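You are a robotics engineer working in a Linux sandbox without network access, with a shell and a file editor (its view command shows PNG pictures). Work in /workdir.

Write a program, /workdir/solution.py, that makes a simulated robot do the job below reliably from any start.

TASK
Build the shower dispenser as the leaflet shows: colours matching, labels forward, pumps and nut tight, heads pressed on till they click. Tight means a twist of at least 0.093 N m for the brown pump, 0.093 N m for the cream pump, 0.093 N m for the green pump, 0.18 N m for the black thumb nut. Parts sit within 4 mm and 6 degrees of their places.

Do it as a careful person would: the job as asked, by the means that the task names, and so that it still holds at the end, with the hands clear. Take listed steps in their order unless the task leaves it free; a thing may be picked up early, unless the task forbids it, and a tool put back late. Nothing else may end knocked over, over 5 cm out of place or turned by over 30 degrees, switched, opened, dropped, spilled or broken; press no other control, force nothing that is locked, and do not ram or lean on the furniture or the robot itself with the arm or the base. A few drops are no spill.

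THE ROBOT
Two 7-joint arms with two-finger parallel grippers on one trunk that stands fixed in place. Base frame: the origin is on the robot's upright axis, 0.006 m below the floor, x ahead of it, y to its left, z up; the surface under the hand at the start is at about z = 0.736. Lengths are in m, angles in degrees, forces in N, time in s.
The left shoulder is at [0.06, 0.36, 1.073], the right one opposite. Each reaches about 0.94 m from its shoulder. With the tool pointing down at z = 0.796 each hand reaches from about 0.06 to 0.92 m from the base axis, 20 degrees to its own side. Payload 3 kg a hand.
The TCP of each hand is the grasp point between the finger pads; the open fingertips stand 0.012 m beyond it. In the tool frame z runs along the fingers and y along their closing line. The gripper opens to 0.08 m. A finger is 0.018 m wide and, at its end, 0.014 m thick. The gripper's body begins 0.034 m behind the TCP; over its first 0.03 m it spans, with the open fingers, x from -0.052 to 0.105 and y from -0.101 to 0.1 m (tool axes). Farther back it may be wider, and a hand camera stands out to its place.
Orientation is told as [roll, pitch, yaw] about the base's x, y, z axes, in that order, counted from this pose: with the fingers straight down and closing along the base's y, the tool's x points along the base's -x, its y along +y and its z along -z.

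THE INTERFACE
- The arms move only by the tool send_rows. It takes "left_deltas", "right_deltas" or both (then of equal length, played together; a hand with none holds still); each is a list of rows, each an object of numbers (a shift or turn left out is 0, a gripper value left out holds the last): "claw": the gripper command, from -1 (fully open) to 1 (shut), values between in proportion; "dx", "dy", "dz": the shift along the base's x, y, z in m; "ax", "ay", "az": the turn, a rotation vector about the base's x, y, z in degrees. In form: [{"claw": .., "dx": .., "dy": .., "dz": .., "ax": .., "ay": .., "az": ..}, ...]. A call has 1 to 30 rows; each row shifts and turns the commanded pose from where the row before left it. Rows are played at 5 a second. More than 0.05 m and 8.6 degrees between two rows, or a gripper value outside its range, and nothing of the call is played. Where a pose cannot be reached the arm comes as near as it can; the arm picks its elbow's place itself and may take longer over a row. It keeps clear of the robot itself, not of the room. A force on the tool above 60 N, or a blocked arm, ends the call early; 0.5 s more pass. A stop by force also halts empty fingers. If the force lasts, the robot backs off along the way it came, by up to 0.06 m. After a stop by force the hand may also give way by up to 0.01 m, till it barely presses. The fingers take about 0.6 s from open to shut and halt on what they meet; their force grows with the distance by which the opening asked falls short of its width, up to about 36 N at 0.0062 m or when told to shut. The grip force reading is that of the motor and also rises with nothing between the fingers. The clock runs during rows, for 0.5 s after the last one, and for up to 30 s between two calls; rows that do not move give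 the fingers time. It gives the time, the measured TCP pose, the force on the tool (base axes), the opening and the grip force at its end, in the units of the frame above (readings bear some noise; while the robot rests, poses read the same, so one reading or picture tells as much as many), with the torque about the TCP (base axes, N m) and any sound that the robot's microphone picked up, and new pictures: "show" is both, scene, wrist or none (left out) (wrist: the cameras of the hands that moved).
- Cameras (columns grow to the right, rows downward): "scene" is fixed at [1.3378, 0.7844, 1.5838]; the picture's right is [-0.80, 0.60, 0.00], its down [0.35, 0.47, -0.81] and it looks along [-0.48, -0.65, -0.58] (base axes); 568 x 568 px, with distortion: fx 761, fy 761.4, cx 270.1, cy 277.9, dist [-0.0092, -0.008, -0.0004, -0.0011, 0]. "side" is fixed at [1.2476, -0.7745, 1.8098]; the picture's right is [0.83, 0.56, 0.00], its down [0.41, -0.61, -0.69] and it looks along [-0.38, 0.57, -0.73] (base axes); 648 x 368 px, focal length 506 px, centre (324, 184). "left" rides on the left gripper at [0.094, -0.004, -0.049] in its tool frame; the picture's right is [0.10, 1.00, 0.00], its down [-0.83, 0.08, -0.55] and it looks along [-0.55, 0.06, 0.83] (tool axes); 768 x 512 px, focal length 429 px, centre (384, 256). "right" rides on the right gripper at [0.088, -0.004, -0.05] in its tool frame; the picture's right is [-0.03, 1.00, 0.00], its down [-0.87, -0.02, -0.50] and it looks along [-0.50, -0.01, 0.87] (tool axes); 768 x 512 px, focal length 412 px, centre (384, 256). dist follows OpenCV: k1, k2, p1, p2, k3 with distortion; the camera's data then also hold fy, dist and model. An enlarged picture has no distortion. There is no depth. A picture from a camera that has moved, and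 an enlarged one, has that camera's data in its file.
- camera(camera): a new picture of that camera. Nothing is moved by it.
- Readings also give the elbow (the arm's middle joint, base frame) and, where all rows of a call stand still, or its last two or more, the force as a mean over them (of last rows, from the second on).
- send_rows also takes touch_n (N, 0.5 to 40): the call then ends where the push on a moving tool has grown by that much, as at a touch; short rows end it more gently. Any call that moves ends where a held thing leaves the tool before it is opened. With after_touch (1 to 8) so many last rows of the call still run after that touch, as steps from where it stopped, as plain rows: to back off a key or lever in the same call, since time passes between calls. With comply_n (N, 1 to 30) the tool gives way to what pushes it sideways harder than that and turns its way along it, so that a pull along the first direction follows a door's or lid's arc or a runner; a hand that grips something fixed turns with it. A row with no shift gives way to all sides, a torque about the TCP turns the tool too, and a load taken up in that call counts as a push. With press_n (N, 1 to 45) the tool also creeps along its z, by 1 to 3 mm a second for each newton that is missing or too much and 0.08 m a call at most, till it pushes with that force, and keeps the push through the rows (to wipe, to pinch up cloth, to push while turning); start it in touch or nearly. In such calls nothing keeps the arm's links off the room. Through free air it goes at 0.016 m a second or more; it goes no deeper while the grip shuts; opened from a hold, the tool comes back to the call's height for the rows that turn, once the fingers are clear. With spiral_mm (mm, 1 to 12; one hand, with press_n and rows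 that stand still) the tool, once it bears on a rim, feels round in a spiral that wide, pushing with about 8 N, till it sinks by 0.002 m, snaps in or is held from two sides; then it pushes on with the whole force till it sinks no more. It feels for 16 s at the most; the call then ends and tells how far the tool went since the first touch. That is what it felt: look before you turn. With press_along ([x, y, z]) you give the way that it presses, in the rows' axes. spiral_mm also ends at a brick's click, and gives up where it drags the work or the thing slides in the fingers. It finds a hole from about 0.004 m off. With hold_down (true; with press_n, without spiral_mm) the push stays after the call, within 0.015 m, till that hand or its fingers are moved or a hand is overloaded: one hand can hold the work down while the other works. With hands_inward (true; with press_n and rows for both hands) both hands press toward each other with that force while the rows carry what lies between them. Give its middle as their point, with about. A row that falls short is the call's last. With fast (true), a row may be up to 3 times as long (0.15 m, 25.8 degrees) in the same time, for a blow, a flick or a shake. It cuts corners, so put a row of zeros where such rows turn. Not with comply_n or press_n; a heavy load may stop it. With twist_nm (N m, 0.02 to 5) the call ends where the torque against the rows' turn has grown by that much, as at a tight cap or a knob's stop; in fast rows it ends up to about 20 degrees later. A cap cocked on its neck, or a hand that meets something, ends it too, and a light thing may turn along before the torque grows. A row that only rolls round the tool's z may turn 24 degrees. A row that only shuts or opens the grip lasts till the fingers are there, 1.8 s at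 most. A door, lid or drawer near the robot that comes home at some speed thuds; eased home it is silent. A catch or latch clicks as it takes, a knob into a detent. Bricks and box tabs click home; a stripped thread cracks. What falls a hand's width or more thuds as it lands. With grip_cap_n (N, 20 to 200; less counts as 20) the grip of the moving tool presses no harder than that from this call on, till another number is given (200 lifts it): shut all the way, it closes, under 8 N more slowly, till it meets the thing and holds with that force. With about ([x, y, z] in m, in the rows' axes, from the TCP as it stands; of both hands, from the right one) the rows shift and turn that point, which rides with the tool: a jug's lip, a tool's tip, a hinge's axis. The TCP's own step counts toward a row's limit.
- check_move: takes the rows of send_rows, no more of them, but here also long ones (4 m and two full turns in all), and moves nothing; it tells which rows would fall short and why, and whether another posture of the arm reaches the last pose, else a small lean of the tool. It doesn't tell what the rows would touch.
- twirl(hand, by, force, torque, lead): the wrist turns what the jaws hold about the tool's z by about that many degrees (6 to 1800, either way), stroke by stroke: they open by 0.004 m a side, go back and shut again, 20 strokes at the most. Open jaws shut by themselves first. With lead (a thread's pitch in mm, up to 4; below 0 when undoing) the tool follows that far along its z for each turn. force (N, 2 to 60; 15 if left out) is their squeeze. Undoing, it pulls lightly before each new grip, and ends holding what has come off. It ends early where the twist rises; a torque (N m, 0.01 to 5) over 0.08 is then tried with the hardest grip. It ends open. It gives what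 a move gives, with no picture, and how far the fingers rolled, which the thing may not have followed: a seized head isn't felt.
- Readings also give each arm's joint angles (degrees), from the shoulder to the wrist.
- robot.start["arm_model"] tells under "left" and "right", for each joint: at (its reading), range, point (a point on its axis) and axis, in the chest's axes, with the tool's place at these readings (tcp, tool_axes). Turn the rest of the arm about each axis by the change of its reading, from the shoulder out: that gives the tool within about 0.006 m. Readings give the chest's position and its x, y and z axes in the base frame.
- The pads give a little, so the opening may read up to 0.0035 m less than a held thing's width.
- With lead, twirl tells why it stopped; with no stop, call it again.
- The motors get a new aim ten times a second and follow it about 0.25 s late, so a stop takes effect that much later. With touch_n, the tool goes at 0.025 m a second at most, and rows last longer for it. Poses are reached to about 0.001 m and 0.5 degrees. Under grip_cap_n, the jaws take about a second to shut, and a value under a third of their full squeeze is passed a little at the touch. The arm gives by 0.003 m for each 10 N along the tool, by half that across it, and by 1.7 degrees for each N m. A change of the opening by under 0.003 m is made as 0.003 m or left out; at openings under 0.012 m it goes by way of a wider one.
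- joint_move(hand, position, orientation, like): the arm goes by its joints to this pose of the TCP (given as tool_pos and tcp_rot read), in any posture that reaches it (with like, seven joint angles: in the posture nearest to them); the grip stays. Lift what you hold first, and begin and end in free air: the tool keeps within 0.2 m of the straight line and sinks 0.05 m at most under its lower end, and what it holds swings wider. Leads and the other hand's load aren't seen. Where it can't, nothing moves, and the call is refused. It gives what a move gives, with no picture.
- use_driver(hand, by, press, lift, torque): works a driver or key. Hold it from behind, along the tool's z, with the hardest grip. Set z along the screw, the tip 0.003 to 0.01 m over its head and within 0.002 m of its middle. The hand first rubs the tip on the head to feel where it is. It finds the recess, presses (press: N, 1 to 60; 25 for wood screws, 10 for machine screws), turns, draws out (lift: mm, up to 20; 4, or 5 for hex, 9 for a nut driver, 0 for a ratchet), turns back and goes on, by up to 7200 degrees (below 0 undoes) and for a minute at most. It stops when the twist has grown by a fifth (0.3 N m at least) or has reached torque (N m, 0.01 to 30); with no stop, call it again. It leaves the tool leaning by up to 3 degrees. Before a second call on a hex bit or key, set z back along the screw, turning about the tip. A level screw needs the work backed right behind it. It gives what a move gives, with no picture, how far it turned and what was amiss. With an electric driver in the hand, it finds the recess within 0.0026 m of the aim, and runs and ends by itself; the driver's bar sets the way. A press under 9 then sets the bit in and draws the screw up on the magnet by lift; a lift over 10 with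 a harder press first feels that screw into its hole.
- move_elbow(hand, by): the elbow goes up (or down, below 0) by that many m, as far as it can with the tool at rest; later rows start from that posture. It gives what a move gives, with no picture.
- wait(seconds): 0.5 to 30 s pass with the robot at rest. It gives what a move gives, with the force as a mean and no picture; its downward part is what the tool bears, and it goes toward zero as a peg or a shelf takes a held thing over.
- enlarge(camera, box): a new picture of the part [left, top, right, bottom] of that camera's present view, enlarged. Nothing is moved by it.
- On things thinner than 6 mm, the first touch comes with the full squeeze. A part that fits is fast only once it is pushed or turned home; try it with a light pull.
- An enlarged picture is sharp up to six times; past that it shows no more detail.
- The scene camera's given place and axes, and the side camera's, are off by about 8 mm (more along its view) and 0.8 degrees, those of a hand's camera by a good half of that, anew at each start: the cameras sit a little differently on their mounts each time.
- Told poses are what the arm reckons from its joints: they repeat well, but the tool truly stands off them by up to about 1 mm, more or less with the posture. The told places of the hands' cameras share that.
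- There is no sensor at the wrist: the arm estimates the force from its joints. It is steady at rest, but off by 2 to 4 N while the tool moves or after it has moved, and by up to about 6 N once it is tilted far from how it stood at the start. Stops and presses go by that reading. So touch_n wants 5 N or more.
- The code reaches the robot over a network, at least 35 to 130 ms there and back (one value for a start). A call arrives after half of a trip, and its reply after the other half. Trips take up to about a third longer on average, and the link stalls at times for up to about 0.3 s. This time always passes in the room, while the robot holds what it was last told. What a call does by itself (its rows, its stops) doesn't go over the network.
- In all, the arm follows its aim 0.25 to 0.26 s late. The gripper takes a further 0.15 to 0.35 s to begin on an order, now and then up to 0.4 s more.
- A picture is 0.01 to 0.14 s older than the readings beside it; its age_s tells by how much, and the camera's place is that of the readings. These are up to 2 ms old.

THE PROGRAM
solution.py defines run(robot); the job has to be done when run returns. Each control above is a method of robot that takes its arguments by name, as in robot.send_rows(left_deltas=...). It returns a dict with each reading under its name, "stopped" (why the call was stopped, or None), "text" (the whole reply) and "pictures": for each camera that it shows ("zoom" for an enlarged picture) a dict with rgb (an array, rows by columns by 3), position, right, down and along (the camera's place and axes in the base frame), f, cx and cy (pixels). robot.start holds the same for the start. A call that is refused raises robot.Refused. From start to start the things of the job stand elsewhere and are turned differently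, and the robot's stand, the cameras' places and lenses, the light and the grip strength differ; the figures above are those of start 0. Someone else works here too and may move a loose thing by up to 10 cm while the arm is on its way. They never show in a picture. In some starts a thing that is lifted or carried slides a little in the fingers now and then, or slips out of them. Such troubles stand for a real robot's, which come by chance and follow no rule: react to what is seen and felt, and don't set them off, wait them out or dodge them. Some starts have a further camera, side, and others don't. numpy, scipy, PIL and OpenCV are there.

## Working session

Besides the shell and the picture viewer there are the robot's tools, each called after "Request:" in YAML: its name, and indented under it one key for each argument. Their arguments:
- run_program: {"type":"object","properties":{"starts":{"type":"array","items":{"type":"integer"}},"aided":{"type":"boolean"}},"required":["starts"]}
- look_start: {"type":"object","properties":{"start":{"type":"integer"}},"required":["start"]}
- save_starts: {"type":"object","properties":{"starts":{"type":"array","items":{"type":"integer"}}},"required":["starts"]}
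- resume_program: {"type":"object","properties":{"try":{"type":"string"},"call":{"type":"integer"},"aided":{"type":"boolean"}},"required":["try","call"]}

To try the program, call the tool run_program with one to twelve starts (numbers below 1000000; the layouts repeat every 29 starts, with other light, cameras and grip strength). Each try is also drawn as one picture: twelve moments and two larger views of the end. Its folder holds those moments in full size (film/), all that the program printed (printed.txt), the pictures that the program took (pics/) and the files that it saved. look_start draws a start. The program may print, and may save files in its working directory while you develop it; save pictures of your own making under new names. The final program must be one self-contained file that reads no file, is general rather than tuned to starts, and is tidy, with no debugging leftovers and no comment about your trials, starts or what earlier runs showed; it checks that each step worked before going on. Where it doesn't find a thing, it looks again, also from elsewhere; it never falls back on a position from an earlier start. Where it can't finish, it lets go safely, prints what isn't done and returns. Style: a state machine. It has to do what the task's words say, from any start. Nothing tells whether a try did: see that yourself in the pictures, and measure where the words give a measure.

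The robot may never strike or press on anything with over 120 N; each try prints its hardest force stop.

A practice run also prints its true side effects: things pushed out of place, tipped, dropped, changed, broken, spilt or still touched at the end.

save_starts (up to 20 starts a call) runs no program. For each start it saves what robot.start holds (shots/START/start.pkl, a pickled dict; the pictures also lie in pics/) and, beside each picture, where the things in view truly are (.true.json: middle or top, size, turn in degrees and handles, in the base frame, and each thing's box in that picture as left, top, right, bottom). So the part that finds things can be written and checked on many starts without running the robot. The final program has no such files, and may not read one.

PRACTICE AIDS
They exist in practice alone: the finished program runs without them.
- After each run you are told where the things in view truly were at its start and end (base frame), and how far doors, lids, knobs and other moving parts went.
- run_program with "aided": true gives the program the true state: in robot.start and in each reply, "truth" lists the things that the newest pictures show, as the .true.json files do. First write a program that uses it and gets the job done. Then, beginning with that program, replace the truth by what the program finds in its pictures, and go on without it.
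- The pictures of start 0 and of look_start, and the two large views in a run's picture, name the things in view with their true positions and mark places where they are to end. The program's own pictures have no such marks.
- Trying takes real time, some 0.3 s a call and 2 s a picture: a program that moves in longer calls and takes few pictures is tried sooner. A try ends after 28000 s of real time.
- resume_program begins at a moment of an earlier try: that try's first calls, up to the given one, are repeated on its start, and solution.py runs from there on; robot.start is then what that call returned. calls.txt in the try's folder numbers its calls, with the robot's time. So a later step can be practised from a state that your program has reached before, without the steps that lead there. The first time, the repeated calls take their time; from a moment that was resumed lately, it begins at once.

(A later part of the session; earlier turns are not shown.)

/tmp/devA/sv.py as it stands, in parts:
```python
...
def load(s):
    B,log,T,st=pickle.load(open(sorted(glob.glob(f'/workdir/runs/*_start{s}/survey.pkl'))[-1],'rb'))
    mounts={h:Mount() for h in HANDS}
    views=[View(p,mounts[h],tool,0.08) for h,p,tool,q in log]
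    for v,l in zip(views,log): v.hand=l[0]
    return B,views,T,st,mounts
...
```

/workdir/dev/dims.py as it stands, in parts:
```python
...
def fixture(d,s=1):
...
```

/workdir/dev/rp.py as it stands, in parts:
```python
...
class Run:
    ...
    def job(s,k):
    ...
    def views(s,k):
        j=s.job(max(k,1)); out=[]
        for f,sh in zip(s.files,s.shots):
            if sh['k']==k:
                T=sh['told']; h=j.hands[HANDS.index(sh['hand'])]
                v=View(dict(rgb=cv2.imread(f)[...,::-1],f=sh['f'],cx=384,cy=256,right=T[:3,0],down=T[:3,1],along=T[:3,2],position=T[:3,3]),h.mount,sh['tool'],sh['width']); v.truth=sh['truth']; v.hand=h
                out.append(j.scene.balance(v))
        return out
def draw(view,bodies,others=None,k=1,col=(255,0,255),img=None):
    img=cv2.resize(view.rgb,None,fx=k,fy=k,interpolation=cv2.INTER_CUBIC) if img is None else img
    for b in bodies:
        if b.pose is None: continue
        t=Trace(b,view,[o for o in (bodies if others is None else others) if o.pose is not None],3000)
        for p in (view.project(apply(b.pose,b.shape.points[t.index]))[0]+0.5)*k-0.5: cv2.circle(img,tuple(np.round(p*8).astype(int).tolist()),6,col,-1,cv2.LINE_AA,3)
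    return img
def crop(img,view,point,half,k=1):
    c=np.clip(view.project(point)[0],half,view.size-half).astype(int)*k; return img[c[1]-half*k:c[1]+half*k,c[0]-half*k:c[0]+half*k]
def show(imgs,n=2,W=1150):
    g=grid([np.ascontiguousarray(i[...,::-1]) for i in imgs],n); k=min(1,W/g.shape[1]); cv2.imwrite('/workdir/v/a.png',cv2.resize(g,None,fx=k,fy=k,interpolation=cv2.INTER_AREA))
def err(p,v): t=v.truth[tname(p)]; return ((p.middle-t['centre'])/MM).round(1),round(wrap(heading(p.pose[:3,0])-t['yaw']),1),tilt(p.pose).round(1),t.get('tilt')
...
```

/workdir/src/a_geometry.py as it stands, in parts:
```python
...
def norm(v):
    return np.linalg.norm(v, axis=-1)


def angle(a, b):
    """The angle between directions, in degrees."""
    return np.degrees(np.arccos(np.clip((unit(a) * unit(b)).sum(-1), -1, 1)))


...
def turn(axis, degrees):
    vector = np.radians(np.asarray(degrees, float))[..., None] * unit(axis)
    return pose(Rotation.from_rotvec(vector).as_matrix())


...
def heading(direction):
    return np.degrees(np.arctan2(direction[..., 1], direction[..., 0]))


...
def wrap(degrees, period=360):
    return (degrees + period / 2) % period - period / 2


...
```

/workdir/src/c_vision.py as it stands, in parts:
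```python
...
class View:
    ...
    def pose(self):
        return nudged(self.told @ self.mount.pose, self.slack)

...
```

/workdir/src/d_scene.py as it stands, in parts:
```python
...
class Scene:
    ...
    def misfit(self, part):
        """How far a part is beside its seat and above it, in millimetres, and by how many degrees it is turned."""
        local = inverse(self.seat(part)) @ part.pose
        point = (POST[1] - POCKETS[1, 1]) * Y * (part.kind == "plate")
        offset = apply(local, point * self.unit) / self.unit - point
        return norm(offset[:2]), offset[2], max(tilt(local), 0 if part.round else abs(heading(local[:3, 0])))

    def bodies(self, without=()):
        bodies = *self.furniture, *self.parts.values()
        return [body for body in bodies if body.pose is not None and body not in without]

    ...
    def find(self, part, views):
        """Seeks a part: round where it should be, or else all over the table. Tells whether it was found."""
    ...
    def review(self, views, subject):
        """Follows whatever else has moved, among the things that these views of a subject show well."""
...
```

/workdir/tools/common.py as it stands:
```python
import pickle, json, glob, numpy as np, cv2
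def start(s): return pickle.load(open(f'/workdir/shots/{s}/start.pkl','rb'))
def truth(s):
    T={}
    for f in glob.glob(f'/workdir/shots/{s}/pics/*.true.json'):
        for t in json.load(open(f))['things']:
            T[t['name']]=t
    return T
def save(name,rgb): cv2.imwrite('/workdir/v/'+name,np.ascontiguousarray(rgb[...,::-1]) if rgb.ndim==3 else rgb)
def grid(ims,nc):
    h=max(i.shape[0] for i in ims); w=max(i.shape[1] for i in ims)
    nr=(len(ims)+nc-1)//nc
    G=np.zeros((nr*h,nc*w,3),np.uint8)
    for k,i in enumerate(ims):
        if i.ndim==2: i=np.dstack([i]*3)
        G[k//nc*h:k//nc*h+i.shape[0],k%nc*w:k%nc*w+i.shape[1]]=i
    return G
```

```bash
cd /workdir; sed -n 150,465p src/e_arm.py; cat dev/rp.py; cat dev/dj.py
```

```text
    def clear(self, a, b):
        way = self.between(a, b, 0.005)
        needed = self.needed(way)
        batches = [slice(k, None, 20) for k in (10, 0, 5, 15)] + [needed < 0.015]
        return all((self.hand.room(way[k], self.obstacles) >= needed[k]).all() for k in batches if len(way[k]))

    def over_the_top(self):
        """The straight way, or else one that leads through raised copies of its ends."""
        (start, target), tools = self.ends, self.chain.forward(self.ends)
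        if self.clear(start, target):
            return [start, target]
        for tools[:, 2, 3] in tools[:, 2, 3].max() + np.array([0.0, 0.05, 0.12, 0.2, 0.3]):
            first, second = self.chain.solve(tools, self.ends)[0]
            for stops in ([first], [second], [first, second]):
                if all(itertools.starmap(self.clear, itertools.pairwise([start, *stops, target]))):
                    return [start, *stops, target]
        return None

    def by_trial(self):
        """A way found by growing a tree of random stops from each end."""
        start, target = self.ends
        trees = [[[start]], [[target]]]
        for attempt in range(240):
            stop = start + self.random.random(7) * (target - start) + self.random.normal(size=7) * 0.3
            stop[1] -= 0.4 * self.random.random()
            stop = np.clip(stop, self.chain.low + 0.2, self.chain.high - 0.2)
            trails, grown = [min(tree, key=lambda trail: norm(trail[-1] - stop)) for tree in trees], attempt % 2
            if stop[3] > 0.6 and self.clear(trails[grown][-1], stop):
                trees[grown].append(trails[grown] + [stop])
                if self.clear(stop, trails[1 - grown][-1]):
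                    return trails[0] + [stop] + trails[1][::-1]
        return None

    def lowered(self, stops):
        """The same way for carrying: in short strides, drawn tight, and as low as the obstacles let it be."""
        def cost(trios):
            points = self.chain.forward(trios.reshape(-1, 7))[:, :3, 3].reshape(3, -1, 3)
            stretch = np.diff(np.concatenate([trios * self.LEVERS, 1.5 * points], -1), axis=0)
            return np.square(stretch).sum((0, 2)) + 0.3 * np.maximum(points[1, :, 2], floor)

        path = np.vstack([stops[0]] + [self.between(a, b, self.STRIDE)[1:] for a, b in itertools.pairwise(stops)])
        floor = self.chain.forward(self.ends)[:, 2, 3].min()
        for attempt in range(12 * (len(path) - 2)):
            k = np.arange(1 + attempt % min(2, len(path) - 2), len(path) - 1, 2)
            tried = path[k] + self.random.random((len(k), 1)) * ((path[k - 1] + path[k + 1]) / 2 - path[k])
            offsets = self.random.normal(-0.5 * Z, size=(len(k), 3)) * self.random.uniform(0, 0.02)
            tried = self.chain.solve(shift(offsets) @ self.chain.forward(tried), tried, 2)[0]
            trios = np.array([path[k - 1], tried, path[k + 1]])
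            better = np.flatnonzero((cost(trios) < cost(path[[k - 1, k, k + 1]])) & (self.chain.strain(tried) < 1.2))
            if len(better):
                way = np.linspace(trios[::2, better], tried[better], 7)[1:].reshape(-1, 7)
                spare = self.hand.room(way, self.obstacles) - self.needed(way)
                better = better[spare.reshape(12, -1).min(0) > 2 * MM]
                path[k[better]] = tried[better]
            k = self.random.choice(k)
            if len(path) > 3 and len(self.between(*path[[k - 1, k + 1]], self.STRIDE)) == 2 \
                    and self.clear(*path[[k - 1, k + 1]]):
                path = np.delete(path, k, 0)
        return list(path)

    def stops(self):
        stops = self.over_the_top() or self.by_trial()
        return self.lowered(stops) if stops and self.hand.load else stops


class Hand:
    """One arm with its gripper and camera."""

    def __init__(self, robot, name, scene):
        start = robot.start
        self.robot, self.name, self.scene, self.other = robot, name, scene, None
        self.chain = Chain(start["arm_model"][name], pose(np.transpose(start["chest axes"]), start["chest position"]))
        self.load = self.hold = self.grip = self.illusion = None
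        self.clicked = False
        self.note(start)
        self.haven, self.mount = self.pose, Mount()
        self.lens = inverse(self.pose) @ View(start["pictures"][name]).told
        self.berth = pose(TOOL_DOWN, self.chain.points[0] * [1, 1.65, 1] + [0.33, 0, 0.12])

    # -- calls

    def note(self, reply, aim=None):
        """Takes in the readings of a call. aim is the pose that the arm is told to hold, where that is known."""
        def read(key):
            return np.array(reply[f"{self.name}_{key}"], float)

        self.pose = pose(Rotation.from_euler("xyz", read("tcp_rot"), degrees=True).as_matrix() @ TOOL_DOWN,
                         read("tool_pos"))
        self.aim = self.pose if aim is None or apart(aim, self.pose, 3 * MM, 2.5) > 1 else aim
        self.posture, self.width = np.radians(read("joint angles")), float(read("gripper_width"))
        self.stopped = reply["stopped"] or ""
        self.clicked |= re.search("heard.*(snap|click)", reply["text"]) is not None
        if self.load:
            self.load.pose = self.pose @ self.hold
            self.check_load()

    def check_load(self):
        """Raises if the load is gone. A load that has come loose may yet be caught by the closing fingers."""
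        part = self.load
        if self.width < EMPTY:
            self.load = None
            part.lose()
            raise Trouble(f"the {part.name} slipped out of the fingers")
        if "left the tool" in self.stopped:
            self.jaws(0)
            self.grip = replace(self.grip, costs=SLIDING_ONLY)
            raise Trouble(f"the {part.name} has turned in the fingers")

    def rows(self, step, count, claw=None, **options):
        """Plays one step, a shift and a rotation vector, cut into so many rows."""
        row = dict(zip(("dx", "dy", "dz", "ax", "ay", "az"), (np.r_[step[:3], np.degrees(step[3:])] / count).tolist()))
        if claw is not None:
            row["claw"] = float(np.clip(claw, -1, 1))
        reply = self.robot.send_rows(**{f"{self.name}_deltas": [row] * count}, **options)
        if reply["stopped"]:
            gone = reply[f"{self.name}_tool_pos"] - self.aim[:3, 3]
            step = step * (gone @ step[:3]) / (step[:3] @ step[:3] + 1e-12)
        unsure = {"press_n", "twist_nm"} & set(options) or "measured" in (reply["stopped"] or "")
        self.note(reply, None if unsure else nudged(self.aim, step))

    def slide(self, goal, pace=0.02, **options):
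        """Goes straight to a pose, pace metres a row. Tells whether it went all the way."""
        step, count = difference(self.aim, goal), len(line(self.aim, goal, pace, 7))
        for batch in np.array_split(range(count), (count + 29) // 30):
            self.rows(step * len(batch) / count, len(batch), **options)
            if self.stopped:
                return False
        return True

    def enter(self, goal):
        """Goes gently to a pose among the things. Tells whether it got there, or very nearly."""
        return self.slide(goal, 0.005, touch_n=7) or apart(self.pose, goal, 2.5 * MM, 3) < 1

    def withdraw(self, way):
        """Goes to free air by these offsets from where the tool is. Tells whether nothing held it back."""
        stops = shift(way) @ self.aim
        self.haven = stops[-1]
        return all(self.slide(stop, touch_n=15) for stop in stops)

    def press_down(self):
        """Pushes down, first gently and then hard, till a click is heard. Tells whether it was."""
        for force in (22, 40):
            if not self.clicked and self.slide(shift(-0.045 * Z) @ self.aim, 0.004, touch_n=force):
                break
        return self.clicked

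    def twirl(self, degrees, lead):
        """Runs what is between the fingers down its thread till it gets stiff. Gives the angle that it went."""
        reply = self.robot.twirl(hand=self.name, by=float(degrees), force=20, torque=0.06, lead=lead)
        self.note(reply)
        return reply["fingers rolled"]

    def wring(self, torque, opening):
        """Grips and twists, bearing down so that the work does not turn along. Tells whether the torque was reached."""
        bearing, twist = np.r_[-5 * MM * Z, 0 * Z], np.r_[0 * Z, np.radians(-30) * Z]
        self.jaws(0)
        self.rows(bearing, 2)
        for _ in range(2):
            self.rows(twist, 30, twist_nm=torque)
            if self.stopped:
                break
        else:
            self.rows(-bearing, 2)
        tight = "torque" in self.stopped
        self.jaws(opening)
        return tight

    def jaws(self, width):
        self.rows(np.zeros(6), 2, claw=1 - 2 * width / WIDEST)

    def take(self, part, grip, hold):
        """Notes that the fingers hold a part, whose pose in tool axes is hold."""
        self.load, self.grip, self.hold, self.clicked, self.illusion = part, grip, hold, False, None

    def sighted(self, eye):
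        """Takes in the load's pose as one picture gave it. One picture tells distance poorly, but errs the same way
        each time: the first after a grip mostly shows that error, and later ones how the load has slid."""
        hold = inverse(self.pose) @ self.load.pose
        slip = (hold @ inverse(self.hold))[:3, 3]
        sight = unit(slip - apply(inverse(self.pose), eye))
        spread, error, doubt = ((0.6, 0.6, 1.4), 0, 3) if self.illusion is None else ((1, 1, 1), self.illusion, 1)
        weighted = sight / np.square(spread)
        error = (weighted @ slip + error / doubt ** 2) / (weighted @ sight + 1 / doubt ** 2)
        self.illusion = np.clip(error, -3.5 * MM, 2.5 * MM)
        self.hold = shift(-self.illusion * sight) @ hold

    def let_go(self, width):
        self.load = None
        self.jaws(width)

    def swing_to(self, posture, goal=None):
        goal = self.chain.forward(posture)[0] if goal is None else goal
        with warnings.catch_warnings(action="ignore"):
            angles = Rotation.from_matrix(goal[:3, :3] @ TOOL_DOWN).as_euler("xyz", degrees=True)
        self.haven = None
        self.note(self.robot.joint_move(hand=self.name, position=goal[:3, 3].tolist(), orientation=angles.tolist(),
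                                        like=np.degrees(posture).tolist()), goal)
        if self.stopped:
            raise Trouble(f"the {self.name} arm was stopped: {self.stopped}")
        self.haven = self.aim

    def picture(self):
        picture = self.robot.camera(camera=self.name)["pictures"][self.name]
        return self.scene.balance(View(picture, self.mount, self.pose, self.width))

    # -- room

    def bulk(self, postures):
        """Balls that fill the whole arm at these postures: their centres and radii."""
        tool = np.vstack([WRIST[:4], balls(50, [0], (-65, 0, 65), [-80]), balls(35, [90], [0], [-72]),
                          balls(35, [0], (-35, 35), [-15])])
        centres = np.concatenate([self.chain.limbs(postures), apply(self.chain.forward(postures), tool[:, :3])], 1)
        return centres, np.r_[self.chain.limb_radii, tool[:, 3]]

    def limb_room(self, postures, obstacles):
        return obstacles.gaps(self.chain.limbs(postures)[:, 2:], self.chain.limb_radii[2:] + 3 * MM)

    def room(self, postures, obstacles):
        """The gap that the arm and its load leave to the obstacles and to the other arm."""
        tools = self.chain.forward(postures)
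        room = np.minimum(tool_room(tools, self.width, obstacles), self.limb_room(postures, obstacles))
        if self.load:
            room = np.minimum(room, obstacles.gaps(apply(tools @ self.hold, self.load.shape.rough_skin), 0.0))
        (mine, radii), (theirs, others) = self.bulk(postures), self.other.bulk(self.other.posture)
        between = norm(mine[:, :, None] - theirs[0]) - radii[:, None] - others
        return np.minimum(room, between.min((1, 2)) - 0.1)

    def near(self, tools):
        """Which tool poses put the wrist within the arm's length, and not in front of the other shoulder."""
        wrists = tools[:, :3, 3] - 0.207 * tools[:, :3, 2]
        return (norm(wrists - self.chain.points[0]) < 0.81) & (norm(wrists - self.other.chain.points[0]) > 0.38)

    def reach(self, tools, obstacles):
        """For each tool pose, a posture whose limbs are clear, and its cost: infinite where there is none."""
        postures, costs = np.tile(self.chain.rest, (len(tools), 1)), np.full(len(tools), np.inf)
        hopeful = self.near(tools)
        cramped = np.zeros(len(tools), bool)
        for swivel in (0.0, -0.9, 0.9, -0.45, 0.45, -1.6, 1.6):
            todo = np.flatnonzero((hopeful if abs(swivel) in (0, 0.9) else cramped) & (costs > 0.7))
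            if len(todo):
                found, reached = self.chain.postures_for(tools[todo], swivel)
                strain, room = self.chain.strain(found), self.limb_room(found, obstacles)
                cost = strain + 0.1 * abs(swivel) + 0.05 * found[:, 4] ** 2 + 2.5 * (1 - room / Obstacles.FAR) ** 2
                cramped[todo] |= reached & (room < Obstacles.FAR)
                better = reached & (strain < 1.2) & (room > 3 * MM) & (cost < costs[todo])
                postures[todo[better]], costs[todo[better]] = found[better], cost[better]
        return postures, costs

    def reach_along(self, tools, ways, obstacles):
        """Like reach(), where the arm must also go each of these ways. Gives the postures at the first way's end."""
        postures, costs = self.reach(tools, obstacles)
        able, ends = np.flatnonzero(np.isfinite(costs)), postures.copy()
        for way in ways[::-1] if len(able) else ():
            moved = postures[able]
            for offset in along(np.broadcast_to(way, (len(tools),) + way.shape[-2:])[able], 0.04)[1:]:
                moved, reached = self.chain.solve(shift(offset) @ tools[able], moved)
                easy = reached & (self.chain.strain(moved) < 1.5) & (self.limb_room(moved, obstacles) > 3 * MM)
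                costs[able[~easy]] = np.inf
            ends[able] = moved
        return ends, costs

    # -- travel

    def swing(self, start, end, goal=None):
        """Goes from one posture to another, in legs that are short and nearly straight."""
        path = self.chain.forward(np.linspace(start, end, 9))[:, :3, 3]
        bulge, change = path - np.linspace(path[0], path[-1], 9), np.abs(end - start)
        short = (change < [0.8, 0.8, 0.8, 0.8, 1.0, 1.0, 2.5]).all()
        if short and norm(bulge).max() < 0.1 and bulge[:, 2].min() > -0.03:
            try:
                return self.swing_to(end, goal)
            except self.robot.Refused:
                if change.max() < 0.2:
                    raise
        self.swing(start, (start + end) / 2)
        return self.swing((start + end) / 2, end, goal)

    def travel(self, target, goal=None):
        """Takes the arm through free air to a posture, whose tool pose is goal."""
        if goal is not self.berth and not self.other.load:
            self.other.park()
        obstacles = self.scene.obstacles(without=[self.load])
        routers = (Router(self, target, obstacles, margin) for margin in (0.022, 0.016, 0.01, 0.006))
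        stops = next(filter(None, map(Router.stops, routers)), None)
        if not stops:
            raise Trouble(f"the {self.name} arm finds no clear way")
        for start, end in itertools.pairwise(stops):
            self.swing(start, end, goal if end is stops[-1] else None)

    def choose(self, tools, costs, margin=0.015):
        """The best of these tool poses to go to: its whole cost, its posture and the pose; or None."""
        obstacles = self.scene.obstacles(without=[self.load])
        keep = np.flatnonzero(np.isfinite(costs) & self.near(tools))
        keep = keep[np.argsort(costs[keep])[:400]]
        keep = keep[tool_room(tools[keep], self.width, obstacles) > margin]
        postures, strain = self.reach(tools[keep], obstacles)
        total = costs[keep] + strain + 0.12 * np.abs(postures - self.posture).max(1, initial=0)
        if not np.isfinite(total).any():
            return None
        return total.min(), postures[total.argmin()], tools[keep[total.argmin()]]

    def aims(self, eyes, target):
        """Tool poses that point the camera from each eye at the target, rolled in twelve ways, and their costs."""
        cameras = frame(target - np.atleast_2d(eyes), [0.6, 0.79, 0.1], eyes)[:, None] @ turn(Z, np.arange(0, 360, 30))
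        tools = cameras @ inverse(self.lens @ self.mount.pose)
        lean = angle(tools[..., :3, 2], -Z)
        return tools, np.where(lean < 75, (lean / 70) ** 2, np.inf)

    @property
    def parked(self):
        return norm(self.pose[:3, 3] - self.berth[:3, 3]) < 0.02

    def park(self):
        """Takes the arm up and to its own side, out of the other's way."""
        if not self.parked:
            self.travel(self.chain.postures_for(self.berth[None])[0][0], self.berth)
"""offline replay of a dev run's snapshots and pictures"""
import sys,pickle,glob,time; sys.path[:0]=['/workdir/src','/workdir/tools']
import numpy; numpy.set_printoptions(suppress=True,legacy='1.25',linewidth=200)
from g_job import *
from common import grid
TN={'bottle':'dispenser bottle','pump':'pump','head':'pump head'}
def tname(p): return {'plate':'lock plate','nut':'black thumb nut'}.get(p.kind) or f'{p.colour} {TN[p.kind]}'
class Run:
    def __init__(s,name):
        s.dir=sorted(glob.glob(f'/workdir/runs/*{name}'))[-1]; s.start,s.snaps,s.shots=pickle.load(open(s.dir+'/snaps.pkl','rb')); s.Refused=KeyError
        s.files=sorted((f for f in glob.glob(s.dir+'/pics/*.png') if not f.split('/')[-1].startswith('000_')),key=lambda f:int(f.split('/')[-1].split('_')[0])); s.j=None
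    def job(s,k):
        d=s.snaps[k][1]
        if s.j is None:
            s.j=j=Job(s); S=j.scene; S.furnish(Body(None,d['fix']),d['unit']/MM)
            S.leaflet,S.basket,*_=[Body(Shape([c/MM for c in so],spacing=8,grain=5),p) for so,p in d['furn']]+[None]
        j=s.j; S=j.scene; S.fixture.pose,S.holder.pose,S.table,S.order,S.mishaps=d['fix'],d['holder'],d['table'],d['order'],list(d['mishaps'])
        for key,p in S.parts.items(): p.__dict__.update(d['parts'][key])
        for h,e in zip(j.hands,d['hands']):
            h.mount.__dict__.update(e['mount']); h.illusion=e.get('illusion'); h.pose,h.aim,h.posture,h.width,h.hold=(e[a] for a in('pose','aim','posture','width','hold')); h.grip=e['grip'] and Grips(**e['grip']); h.load=e['load'] and S.parts[e['load']]
        j.part=d['part'] and S.parts[d['part']]
        return j
    def views(s,k):
        j=s.job(max(k,1)); out=[]
        for f,sh in zip(s.files,s.shots):
            if sh['k']==k:
                T=sh['told']; h=j.hands[HANDS.index(sh['hand'])]
                v=View(dict(rgb=cv2.imread(f)[...,::-1],f=sh['f'],cx=384,cy=256,right=T[:3,0],down=T[:3,1],along=T[:3,2],position=T[:3,3]),h.mount,sh['tool'],sh['width']); v.truth=sh['truth']; v.hand=h
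                out.append(j.scene.balance(v))
        return out
def draw(view,bodies,others=None,k=1,col=(255,0,255),img=None):
    img=cv2.resize(view.rgb,None,fx=k,fy=k,interpolation=cv2.INTER_CUBIC) if img is None else img
    for b in bodies:
        if b.pose is None: continue
        t=Trace(b,view,[o for o in (bodies if others is None else others) if o.pose is not None],3000)
        for p in (view.project(apply(b.pose,b.shape.points[t.index]))[0]+0.5)*k-0.5: cv2.circle(img,tuple(np.round(p*8).astype(int).tolist()),6,col,-1,cv2.LINE_AA,3)
    return img
def crop(img,view,point,half,k=1):
    c=np.clip(view.project(point)[0],half,view.size-half).astype(int)*k; return img[c[1]-half*k:c[1]+half*k,c[0]-half*k:c[0]+half*k]
def show(imgs,n=2,W=1150):
    g=grid([np.ascontiguousarray(i[...,::-1]) for i in imgs],n); k=min(1,W/g.shape[1]); cv2.imwrite('/workdir/v/a.png',cv2.resize(g,None,fx=k,fy=k,interpolation=cv2.INTER_AREA))
def err(p,v): t=v.truth[tname(p)]; return ((p.middle-t['centre'])/MM).round(1),round(wrap(heading(p.pose[:3,0])-t['yaw']),1),tilt(p.pose).round(1),t.get('tilt')
def D(a,b): return (difference(a,b)*([1e3]*3+[57.3]*3)).round(1)
if __name__=='__main__':
    R=Run(sys.argv[1]); out=[]
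    for k in map(int,sys.argv[2:]):
        vs=R.views(k); j=R.job(min(k+1,len(R.snaps)-1))
        for v in vs:
            if v.hand.load: v.hand.load.pose=v.tool@v.hand.hold
            out.append(draw(v,j.scene.bodies()))
    show(out)
"""dev only: appended after the built program; logs states, true errors, overlays and light snapshots"""
import sys; sys.path[:0]=['/workdir/dev']
from harness import Logged,overlay
import pickle,time,traceback,os
TN={'bottle':'dispenser bottle','pump':'pump','head':'pump head'}
def tname(p): return {'plate':'lock plate','nut':'black thumb nut'}.get(p.kind) or f'{p.colour} {TN[p.kind]}'
def terr(job,p):
    t=job.robot.truth.get(tname(p))
    if p.pose is None: return 'LOST'+(str(t['centre']) if t else '')
    s='tilt %.1f'%tilt(p.pose)
    if t: s+='/%s err %s yaw %.1f'%(t.get('tilt'),((p.middle-t['centre'])/MM).round(1),wrap(heading(p.pose[:3,0])-t['yaw']))
    m=job.scene.misfit(p)
    return s+(' misfit %.1f %.1f %.1f'%m if m[0]<15 else '')
def snap(job):
    S=job.scene
    if S.fixture is None: return None
    return dict(n=job.robot.n,unit=S.unit,fix=S.fixture.pose,holder=S.holder.pose,table=S.table,order=S.order,mishaps=list(S.mishaps),furn=[(b.shape.solids,b.pose) for b in S.furniture[2:]],
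      parts={k:{a:v for a,v in p.__dict__.items() if a!='shape'} for k,p in S.parts.items()},part=job.part and (job.part.kind,job.part.colour),
      hands=[dict(pose=h.pose,aim=h.aim,posture=h.posture,width=h.width,hold=h.hold,illusion=h.illusion,grip=h.grip and h.grip.__dict__,mount=dict(h.mount.__dict__),load=h.load and (h.load.kind,h.load.colour)) for h in job.hands])
STATES=[n for n,f in Job.__dict__.items() if callable(f) and n not in('run','__init__')]
def wrapstate(name):
    f=getattr(Job,name)
    def g(self,*a):
        if a: return f(self,*a)
        self.robot.state=name; t0=time.process_time(); self.snaps.append((name,snap(self)))
        print(f"[{len(self.snaps)-1}] {name.upper()} {self.part.name if self.part else ''} t={self.robot.clock:.0f}")
        if sum(n=='recover' for n,_ in self.snaps)>int(open('/workdir/LIMIT').read()): raise KeyboardInterrupt
        if self.robot.clock>3600: raise KeyboardInterrupt
        if os.path.exists('/workdir/SURVEY') and name=='choose': pickle.dump((self.start0,self.snaps,self.shots),open('snaps.pkl','wb')); raise KeyboardInterrupt
        try: return f(self)
        except (Trouble,self.robot.Refused): raise
        except Exception: print('Trouble: BUG',traceback.format_exc()); raise
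        finally:
            p,m,S=self.part,self.move,self.scene; o=[]
            if name=='survey' and S.fixture: o=[f'\n      {q.name} {terr(self,q)} {q.faced}' for q in S.parts.values()]+[[q.name for q in self.to_shift],S.unit,len(S.furniture)]
            if name in('plan','contrive') and m: o=[m.purpose,m.hand.name,'lean %.0f w %.1f cost %.1f'%(m.grip.leans,m.grip.widths/MM,m.cost),(m.grip.poses[:3,3]/S.unit).round(0),'SWIVEL'*bool(m.entry is not None and apart(m.entry,m.grip.poses,MM,3)>1)] if m.grip else [m.purpose,m.hand.name,(m.way_out[-1]/MM).round()]
            if name in('inspect','approach','gauge','aim','search'): o=[terr(self,p),p.faced]
            if name in('insert','press','screw','push') and p.pose is not None: o=['misfit %.1f %.1f %.1f'%S.misfit(p),p.fastened]
            if name=='judge': o=['DONE' if p.done else '']
            t=self.robot.truth.get('dispenser holder')
            if name in('aim','inspect') and t: o+=['holder err',((S.holder.middle-t['centre'])/MM).round(1),round(wrap(heading(S.holder.pose[:3,0])-t['yaw']),1)]
            if name=='aim' and m.purpose=='seat': o+=['mate',((m.goal-S.seat(p))[:2,3]/MM).round(1)]
            if name in('gauge','aim') and m.hand.load: o+=['hold',(difference(inverse(m.grip.poses),m.hand.hold)*([1e3]*3+[57.3]*3)).round(1)]
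            if o or time.process_time()-t0>3: print('    =',*o,'cpu %.0f'%(time.process_time()-t0))
            pickle.dump((self.start0,self.snaps,self.shots),open('snaps.pkl','wb'))
    g.__name__=name; setattr(Job,name,g)
for n in STATES: wrapstate(n)
_pic=Hand.picture
def picture(self):
    v=_pic(self); job=self.robot.job; flush(job); job.last=(v,f'{self.robot.n:04d}_{self.robot.state}')
    job.shots.append(dict(n=self.robot.n,k=len(job.snaps)-1,hand=self.name,told=v.told,f=v.f,tool=v.tool,width=v.width,truth=dict(self.robot.truth)))
    return v
def flush(job): pass
Hand.picture=picture
def run(robot):
    real=sys.stdout; sys.stdout=open('log.txt','w',buffering=1); t0=time.time()
    r=Logged(robot); job=r.job=Job(r); job.snaps,job.shots=[],[]
    job.start0={k:v for k,v in robot.start.items() if k!='pictures'}; job.start0['pictures']={n:{**p,'rgb':p['rgb'][:1,:1]} for n,p in robot.start['pictures'].items()}
    try: job.run(job.survey)
    except KeyboardInterrupt: print('STOPPED')
    except Exception: traceback.print_exc(file=sys.stdout)
    print('END t=%.0f real %.0f'%(r.clock,time.time()-t0)); sys.stdout=real
    L=open('log.txt').read().splitlines(); print(*[l[:110] for l in L if l.startswith('Trouble')][:6],*L[-2:],sep='\n')
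```

```bash
cd /workdir; ls runs | tail -50; python tools/lg.py 039_start32 190 215 -v | cut -c1-220; cat dev/t75.py; cat dev/t31.py
```

```text
032_start15
032_start16
032_start17
032_start4
032_start8
032_start9
033_start10
033_start11
034_start12
034_start13
034_start18
034_start19
034_start5
034_start6
035_start13
035_start15
035_start20
035_start21
035_start22
035_start23
035_start24
035_start25
035_start26
035_start27
035_start5
035_start7
036_start13
036_start15
036_start23
036_start26
036_start5
036_start6
036_start7
037_start20
037_start21
037_start22
037_start23
037_start24
037_start25
037_start26
037_start27
038_start24
039_start28
039_start30
039_start32
039_start33
039_start36
039_start37
039_start39
039_start51
190 INSPE bnu tilt 1.4/0 err [-0.1 1.3 -0.7] yaw 117.0 misfit 0.4 -0.4 1.4
191 JUDGE bnu DONE
192 CHOOS bnu cpu 14
193 INSPE che tilt 0.0/0 err [-0.3 0.5 1.2] yaw -0.4
195 PLAN che seat right lean 0 w 25.5 cost 0.5 [ 0. 0. 16.]
196 #756 r  {w: 37.5} z 0.8003 F [0.8, -0.6, -1.1] w 36.4 g 0.0  |
196 APPRO che tilt 0.0/0 err [ 0.3 -1.2 1.2] yaw -0.4 cpu 0
197 #758 r [0.6, -1.7, -50.0] {touch_n: 7} z 0.7503 F [1.1, -1.9, -0.6] w 36.4 g 0.1  |
197 #759 r  {w: 0.0} z 0.7504 F [1.2, -1.9, -0.6] w 24.6 g 43.4  |
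197 #760 r [0.0, 0.0, 10.0] {touch_n: 15} z 0.7606 F [1.3, -0.2, -1.2] w 24.6 g 43.0  |
197 #761 r [0.0, 0.0, 50.0] {touch_n: 15} z 0.8108 F [-0.1, -1.4, -1.5] w 24.6 g 42.8  |
198 GAUGE che tilt 0.1/0 err [-0.2 -0.8 0.7] yaw -0.4 hold [-0.6 0.5 0.1 0.1 -0. -0. ]
200 AIM che tilt 0.2/0 err [1.9 2.4 1.7] yaw -11.1 misfit 1.7 33.4 0.2 mate [-1. 1.6] hold [-0.2 0.5 0.4 0.1 -0. -0. ]
201 #785 r [-0.2, -0.1, 0.1]  z 0.9141 F [-0.3, -0.2, -3.0] w 24.3 g 42.7  |
201 #786 r [0.0, 0.0, -40.0] {touch_n: 6} z 0.8895 F [-0.1, -0.7, 0.7] w 24.3 g 43.3 STOP row 11: touch |
201 #787 r [0.0, 0.0, 3.0]  z 0.8924 F [0.0, -0.9, -3.2] w 24.3 g 42.9  |
201 #788 r [-1.3, 0.2, 0.0]  z 0.8923 F [-0.7, 0.0, -3.7] w 24.3 g 42.6  |
201 #789 r [0.0, 0.0, -17.8] {touch_n: 6} z 0.8895 F [1.3, -1.1, -2.1] w 24.3 g 42.8 STOP row 3: touch |
201 #790 r [0.0, 0.0, 3.0]  z 0.8924 F [0.2, -0.6, -2.4] w 24.3 g 43.3  |
201 #791 r [2.6, -0.4, 0.0]  z 0.8922 F [1.0, 0.6, -2.2] w 24.3 g 43.0  |
201 #792 r [0.0, 0.0, -17.8] {touch_n: 6} z 0.8809 F [-1.8, 0.0, -0.5] w 24.3 g 42.7 STOP row 6: touch |
201 INSER che misfit 1.4 2.1 0.3 False pecks 3
202 #793 r [0.0, 0.0, -45.0] {touch_n: 22} z 0.8792 F [0.4, -0.2, -1.5] w 24.3 g 43.1 STOP row 6: touch | heard: snap
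202 PRESS che misfit 1.7 0.5 0.3 cpu 0
203 #794 r  {w: 51.5} z 0.8793 F [0.4, 0.6, -1.1] w 51.3 g 0.0  |
203 #795 r [-0.0, -0.0, 50.0] {touch_n: 15} z 0.9288 F [1.1, -0.4, -2.5] w 51.3 g 0.1  |
204 INSPE che tilt 0.1/0 err [-0.4 4.9 -0.3] yaw -14.8 misfit 0.9 -0.6 3.3
205 JUDGE che DONE
207 INSPE bhe tilt 0.0/0 err [-0.5 0.3 1.2] yaw 0.4
209 PLAN bhe seat right lean 0 w 25.5 cost 0.5 [ 0. 0. 16.]
210 #804 r  {w: 37.5} z 0.8513 F [0.9, 1.5, -0.1] w 37.4 g 0.0  |
210 #807 r  {w: 37.5} z 0.8009 F [0.3, 0.0, -1.7] w 37.4 g 0.0  |
210 APPRO bhe tilt 0.0/0 err [-0.5 -1.4 1.2] yaw 0.5 cpu 0
211 #809 r [0.0, -1.7, -50.0] {touch_n: 7} z 0.7503 F [-0.8, -1.4, -3.1] w 37.4 g 0.1  |
211 #810 r  {w: 0.0} z 0.7503 F [-0.7, -1.3, -3.0] w 24.4 g 42.4  |
211 #811 r [0.0, 0.0, 10.0] {touch_n: 15} z 0.7602 F [0.4, 0.1, -2.5] w 24.4 g 43.1  |
211 #812 r [0.0, 0.0, 50.0] {touch_n: 15} z 0.8106 F [0.0, 1.5, -2.7] w 24.4 g 43.1  |
212 GAUGE bhe tilt 0.2/0 err [-0.3 -1.3 1.4] yaw 0.5 hold [-0.7 0.4 0.2 0.1 -0. -0. ]
214 AIM bhe tilt 0.3/0 err [ 1.2 -0.9 1.7] yaw 0.3 misfit 1.9 34.3 0.4 mate [1.1 1. ] hold [-0.5 0.6 0.4 0.2 -0.1 -0. ]
215 #836 r [-0.1, 0.1, 0.2]  z 0.9149 F [-0.1, 1.1, -2.0] w 24.4 g 43.1  |
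215 #837 r [0.0, 0.0, -40.0] {touch_n: 6} z 0.8889 F [1.7, -0.1, -2.0] w 24.4 g 42.4 STOP row 11: touch |
215 #838 r [0.0, 0.0, 3.0]  z 0.8917 F [-0.4, 0.2, -0.7] w 24.4 g 43.2  |
215 #839 r [-1.2, 0.4, 0.0]  z 0.8919 F [0.6, -1.0, -0.9] w 24.4 g 42.8  |
215 #840 r [0.0, 0.0, -17.2] {touch_n: 6} z 0.8893 F [-0.1, -1.3, -0.3] w 24.4 g 43.0 STOP row 3: touch |
215 #841 r [0.0, 0.0, 3.0]  z 0.8923 F [0.1, -0.3, -2.0] w 24.4 g 43.1  |
215 #842 r [2.5, -0.9, 0.0]  z 0.8922 F [0.4, 1.3, -0.9] w 24.4 g 43.2  |
215 #843 r [0.0, 0.0, -17.6] {touch_n: 6} z 0.8795 F [0.5, 0.8, -2.1] w 24.4 g 43.2 STOP row 6: touch | heard: snap
215 INSER bhe misfit 3.1 0.7 0.3 False pecks 3
from rp import *
R=Run(sys.argv[1]); out=[]
for k in map(int,sys.argv[2:]):
    vs=R.views(k); j=R.job(k+1); p=j.part
    for v in vs:
        if v.hand.load: v.hand.load.pose=v.tool@v.hand.hold
        out.append(crop(draw(v,[p],j.scene.bodies(),k=2),v,p.centre,110,2))
show(out,3)
"""replay of in-hand gauges against truth"""
from rp import *
import g_job,collections
def test(names,verbose=False):
  E=collections.defaultdict(list); t0=time.time()
  for name in names:
    R=Run(name); hold=None
    for k,(st,d) in enumerate(R.snaps):
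      if st=='grasp': hold=None
      if st not in('gauge','aim'): continue
      vs=R.views(k)
      for v in vs[:1]+vs[1:][-1:]:
        j=R.job(k); h=v.hand; p=h.load
        if not p: continue
        h.pose=v.tool; h.picture=lambda:v
        if hold is not None: h.hold=hold
        else: h.illusion=None
        j.eyes.gauge(h); e=err(p,v); hold=h.hold
        x=(norm(e[0][:2]),abs(e[2]-e[3]),0 if p.round or e[3]>45 else abs(e[1])); E[p.kind].append(x)
        if verbose and (x[0]>2.2 or x[1]>2.2 or x[2]>2): print(name,k,st,p.name,'lean %.0f'%h.grip.leans,*e,'agr %.2f'%agreement(p,[v],j.scene.bodies([p]),0.7*MM))
  print(*[f'{k} {len(v)} {np.sqrt(np.mean(np.square(v),0)).round(2)} {np.max(v,0).round(1)}' for k,v in E.items()],'%.0fs'%(time.time()-t0),sep='\n')
if __name__=='__main__':
  for a in sys.argv[1:]:
    test([a],True)
```

```bash
cd /workdir/dev; cat > t80.py <<'E'
"""head yaw measure at inspect, with perturbed priors"""
from rp import *
import collections,os
names=[d.split('/')[-1] for d in sorted(glob.glob('/workdir/runs/03[4-9]*')) if os.path.exists(d+'/snaps.pkl')]
cases=[]
for name in names:
    try: R=Run(name)
    except Exception as e: print(name,e); continue
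    for k,(st,d) in enumerate(R.snaps):
        if st=='inspect' and d['part'][0]=='head' and d['parts'][d['part']]['handled']:
            j=R.job(k); p=j.part
            if p.pose is not None and j.scene.misfit(p)[0]<8: cases.append((name,k))
pickle.dump(cases,open('/workdir/cache/headcases.pkl','wb')); print(len(cases),cases)
E
OPENBLAS_NUM_THREADS=1 python t80.py
```

```text
59 [('034_start12', 163), ('034_start12', 188), ('034_start12', 224), ('034_start13', 163), ('034_start13', 177), ('034_start13', 202), ('034_start18', 177), ('034_start18', 202), ('034_start18', 241), ('034_start19', 184), ('034_start19', 198), ('034_start19', 223), ('034_start5', 187), ('034_start5', 202), ('034_start5', 227), ('034_start6', 186), ('034_start6', 211), ('034_start6', 225), ('037_start21', 193), ('037_start21', 218), ('037_start21', 243), ('037_start22', 184), ('037_start22', 199), ('037_start23', 165), ('037_start23', 179), ('037_start23', 204), ('037_start25', 194), ('037_start25', 208), ('037_start25', 222), ('037_start26', 163), ('037_start26', 188), ('037_start26', 213), ('037_start27', 144), ('037_start27', 158), ('037_start27', 183), ('039_start28', 188), ('039_start28', 213), ('039_start28', 238), ('039_start30', 273), ('039_start30', 298), ('039_start30', 312), ('039_start32', 204), ('039_start32', 218), ('039_start32', 233), ('039_start33', 197), ('039_start33', 211), ('039_start33', 248), ('039_start36', 214), ('039_start36', 229), ('039_start36', 244), ('039_start37', 144), ('039_start37', 158), ('039_start37', 183), ('039_start39', 201), ('039_start39', 216), ('039_start39', 230), ('039_start51', 197), ('039_start51', 212), ('039_start51', 237)]
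```

```bash
cd /workdir/dev; cat > t81.py <<'E'
"""head yaw measure at inspect, with perturbed priors"""
from rp import *
cases=pickle.load(open('/workdir/cache/headcases.pkl','rb'))
def test(verbose=True,spins=(0,-8,13,-25,60)):
    E=[];t0=time.time();R=None
    for name,k in cases:
        if not R or not R.dir.endswith(name): R=Run(name)
        vs=R.views(k); row=[]
        for sp in spins:
            j=R.job(k); p=j.part; j.scene.review(vs,p) if sp==spins[0] else None
            if sp==spins[0]: keep=(j.scene.fixture.pose,j.scene.holder.pose,{q:q.pose for q in j.scene.parts.values()})
            else:
                j.scene.fixture.pose,j.scene.holder.pose=keep[:2]
                for q,x in keep[2].items(): q.pose=x
            p.pose=p.pose@turn(Z,sp)
            if j.scene.find(p,vs): e=err(p,vs[-1]); row.append((e[1],e[2]-e[3]))
            else: row.append((99,99))
        row=np.array(row); E.append(row)
        if verbose and np.abs(row).max()>2.2: print(name,k,p.name,row[:,0],row[:,1].round(1))
    E=np.array(E); print('rms',np.sqrt((E**2).mean((0,1))).round(2),'bad',(np.abs(E[...,0])>3).sum(0),'%.0fs'%(time.time()-t0))
if __name__=='__main__': test()
E
OPENBLAS_NUM_THREADS=1 timeout 570 python t81.py
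```

```text
034_start18 202 green head [-0.4 -0.4 -0.5  1.2 -0.4] [0.4 0.5 0.5 4.8 0.4]
034_start19 223 green head [  0.1  -3.6  11.9 -21.2  64.4] [0.8 1.3 1.4 1.3 3.6]
037_start23 165 green head [  0.5  -0.5  13.8 -18.   65.2] [0.5 0.8 1.2 1.  2.1]
037_start25 208 green head [ -0.2  -1.8  12.1 -17.6  56.6] [0.3 3.  2.2 2.5 3.2]
037_start26 188 green head [ 0.9 -0.3 -0.  -0.2 -0.2] [4.3 0.4 0.3 0.6 0.4]
039_start32 204 cream head [-14.8 -18.1   0.3 -47.2 -13.2] [0.1 0.6 0.4 0.3 0.8]
039_start32 233 green head [ 0.2  2.6 14.6 -0.   0.2] [1.1 4.8 1.9 2.5 1.1]
039_start37 183 green head [-0.2 -0.2 14.9 -0.2 -0.2] [2.  1.8 4.  1.9 1.7]
rms [7.51 1.15] bad [1 2 5 4 4] 354s
```

```bash
cd /workdir/dev; cat > t82.py <<'E'
from rp import *
out=[]
for a in sys.argv[1:]:
    name,k=a.split(':'); k=int(k); R=Run(name)
    vs=R.views(k); j=R.job(k+1); p=j.part
    for v in vs:
        if v.hand.load: v.hand.load.pose=v.tool@v.hand.hold
        out.append(crop(draw(v,[],j.scene.bodies(),k=2),v,p.centre,75,2)); e=v.eye-p.centre; print(a,'dist %.2f slant %.0f bearing %.0f'%(norm(e),angle(e,Z),wrap(heading(e)-heading(-p.pose[:3,1]))))
show(out,4,1200)
E
OPENBLAS_NUM_THREADS=1 python t82.py 034_start19:223 037_start23:165 037_start25:208 039_start32:204 039_start32:233 039_start37:183
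```

```text
034_start19:223 dist 0.22 slant 21 bearing -177
034_start19:223 dist 0.23 slant 50 bearing -26
037_start23:165 dist 0.22 slant 21 bearing 163
037_start23:165 dist 0.22 slant 51 bearing 14
037_start25:208 dist 0.22 slant 37 bearing 19
037_start25:208 dist 0.22 slant 35 bearing -130
039_start32:204 dist 0.22 slant 22 bearing -174
039_start32:204 dist 0.22 slant 50 bearing 66
039_start32:233 dist 0.22 slant 37 bearing -2
039_start32:233 dist 0.22 slant 35 bearing 147
039_start37:183 dist 0.22 slant 36 bearing 123
039_start37:183 dist 0.22 slant 36 bearing -84
```

View /workdir/v/a.png

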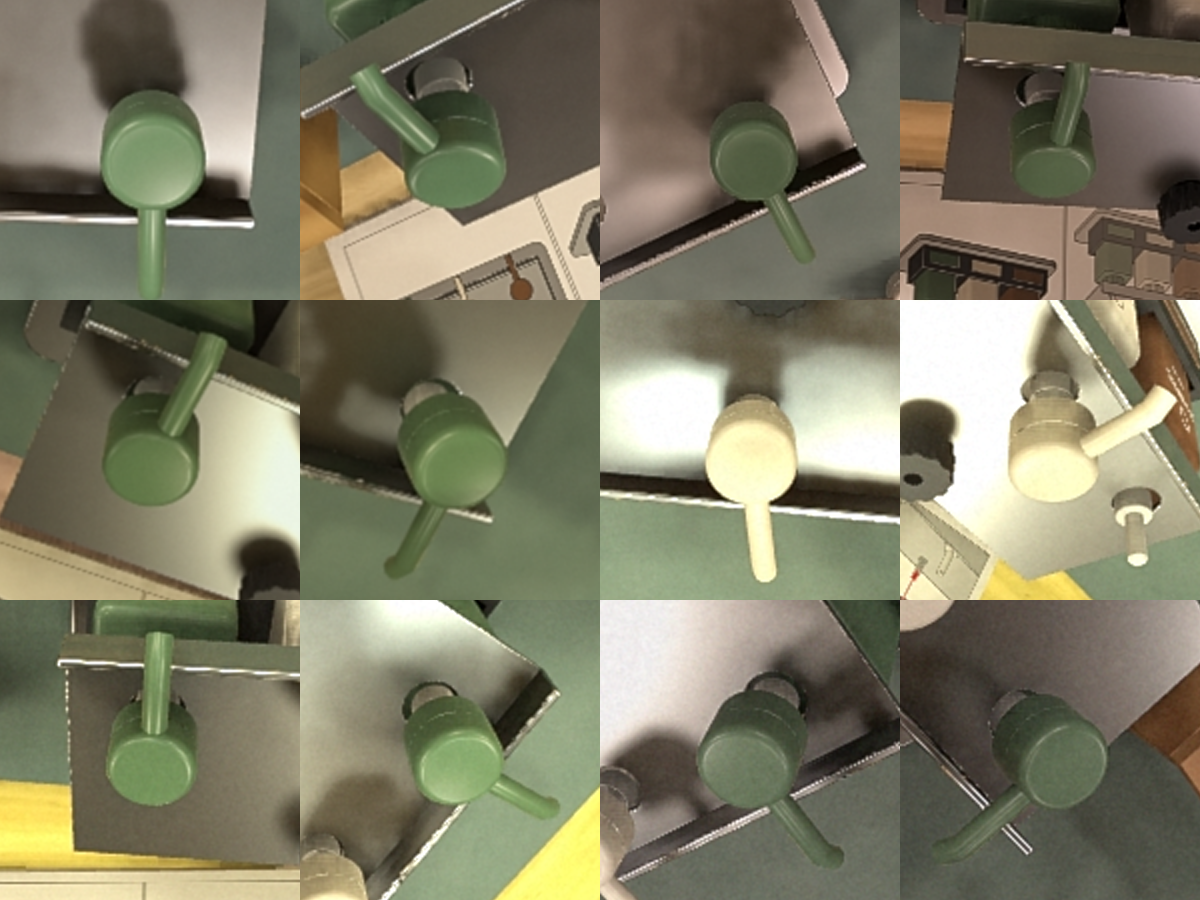

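```bash
cd /workdir/dev; OPENBLAS_NUM_THREADS=1 python t75.py 039_start32 198 200 214 229
```

```text
(no output)
```

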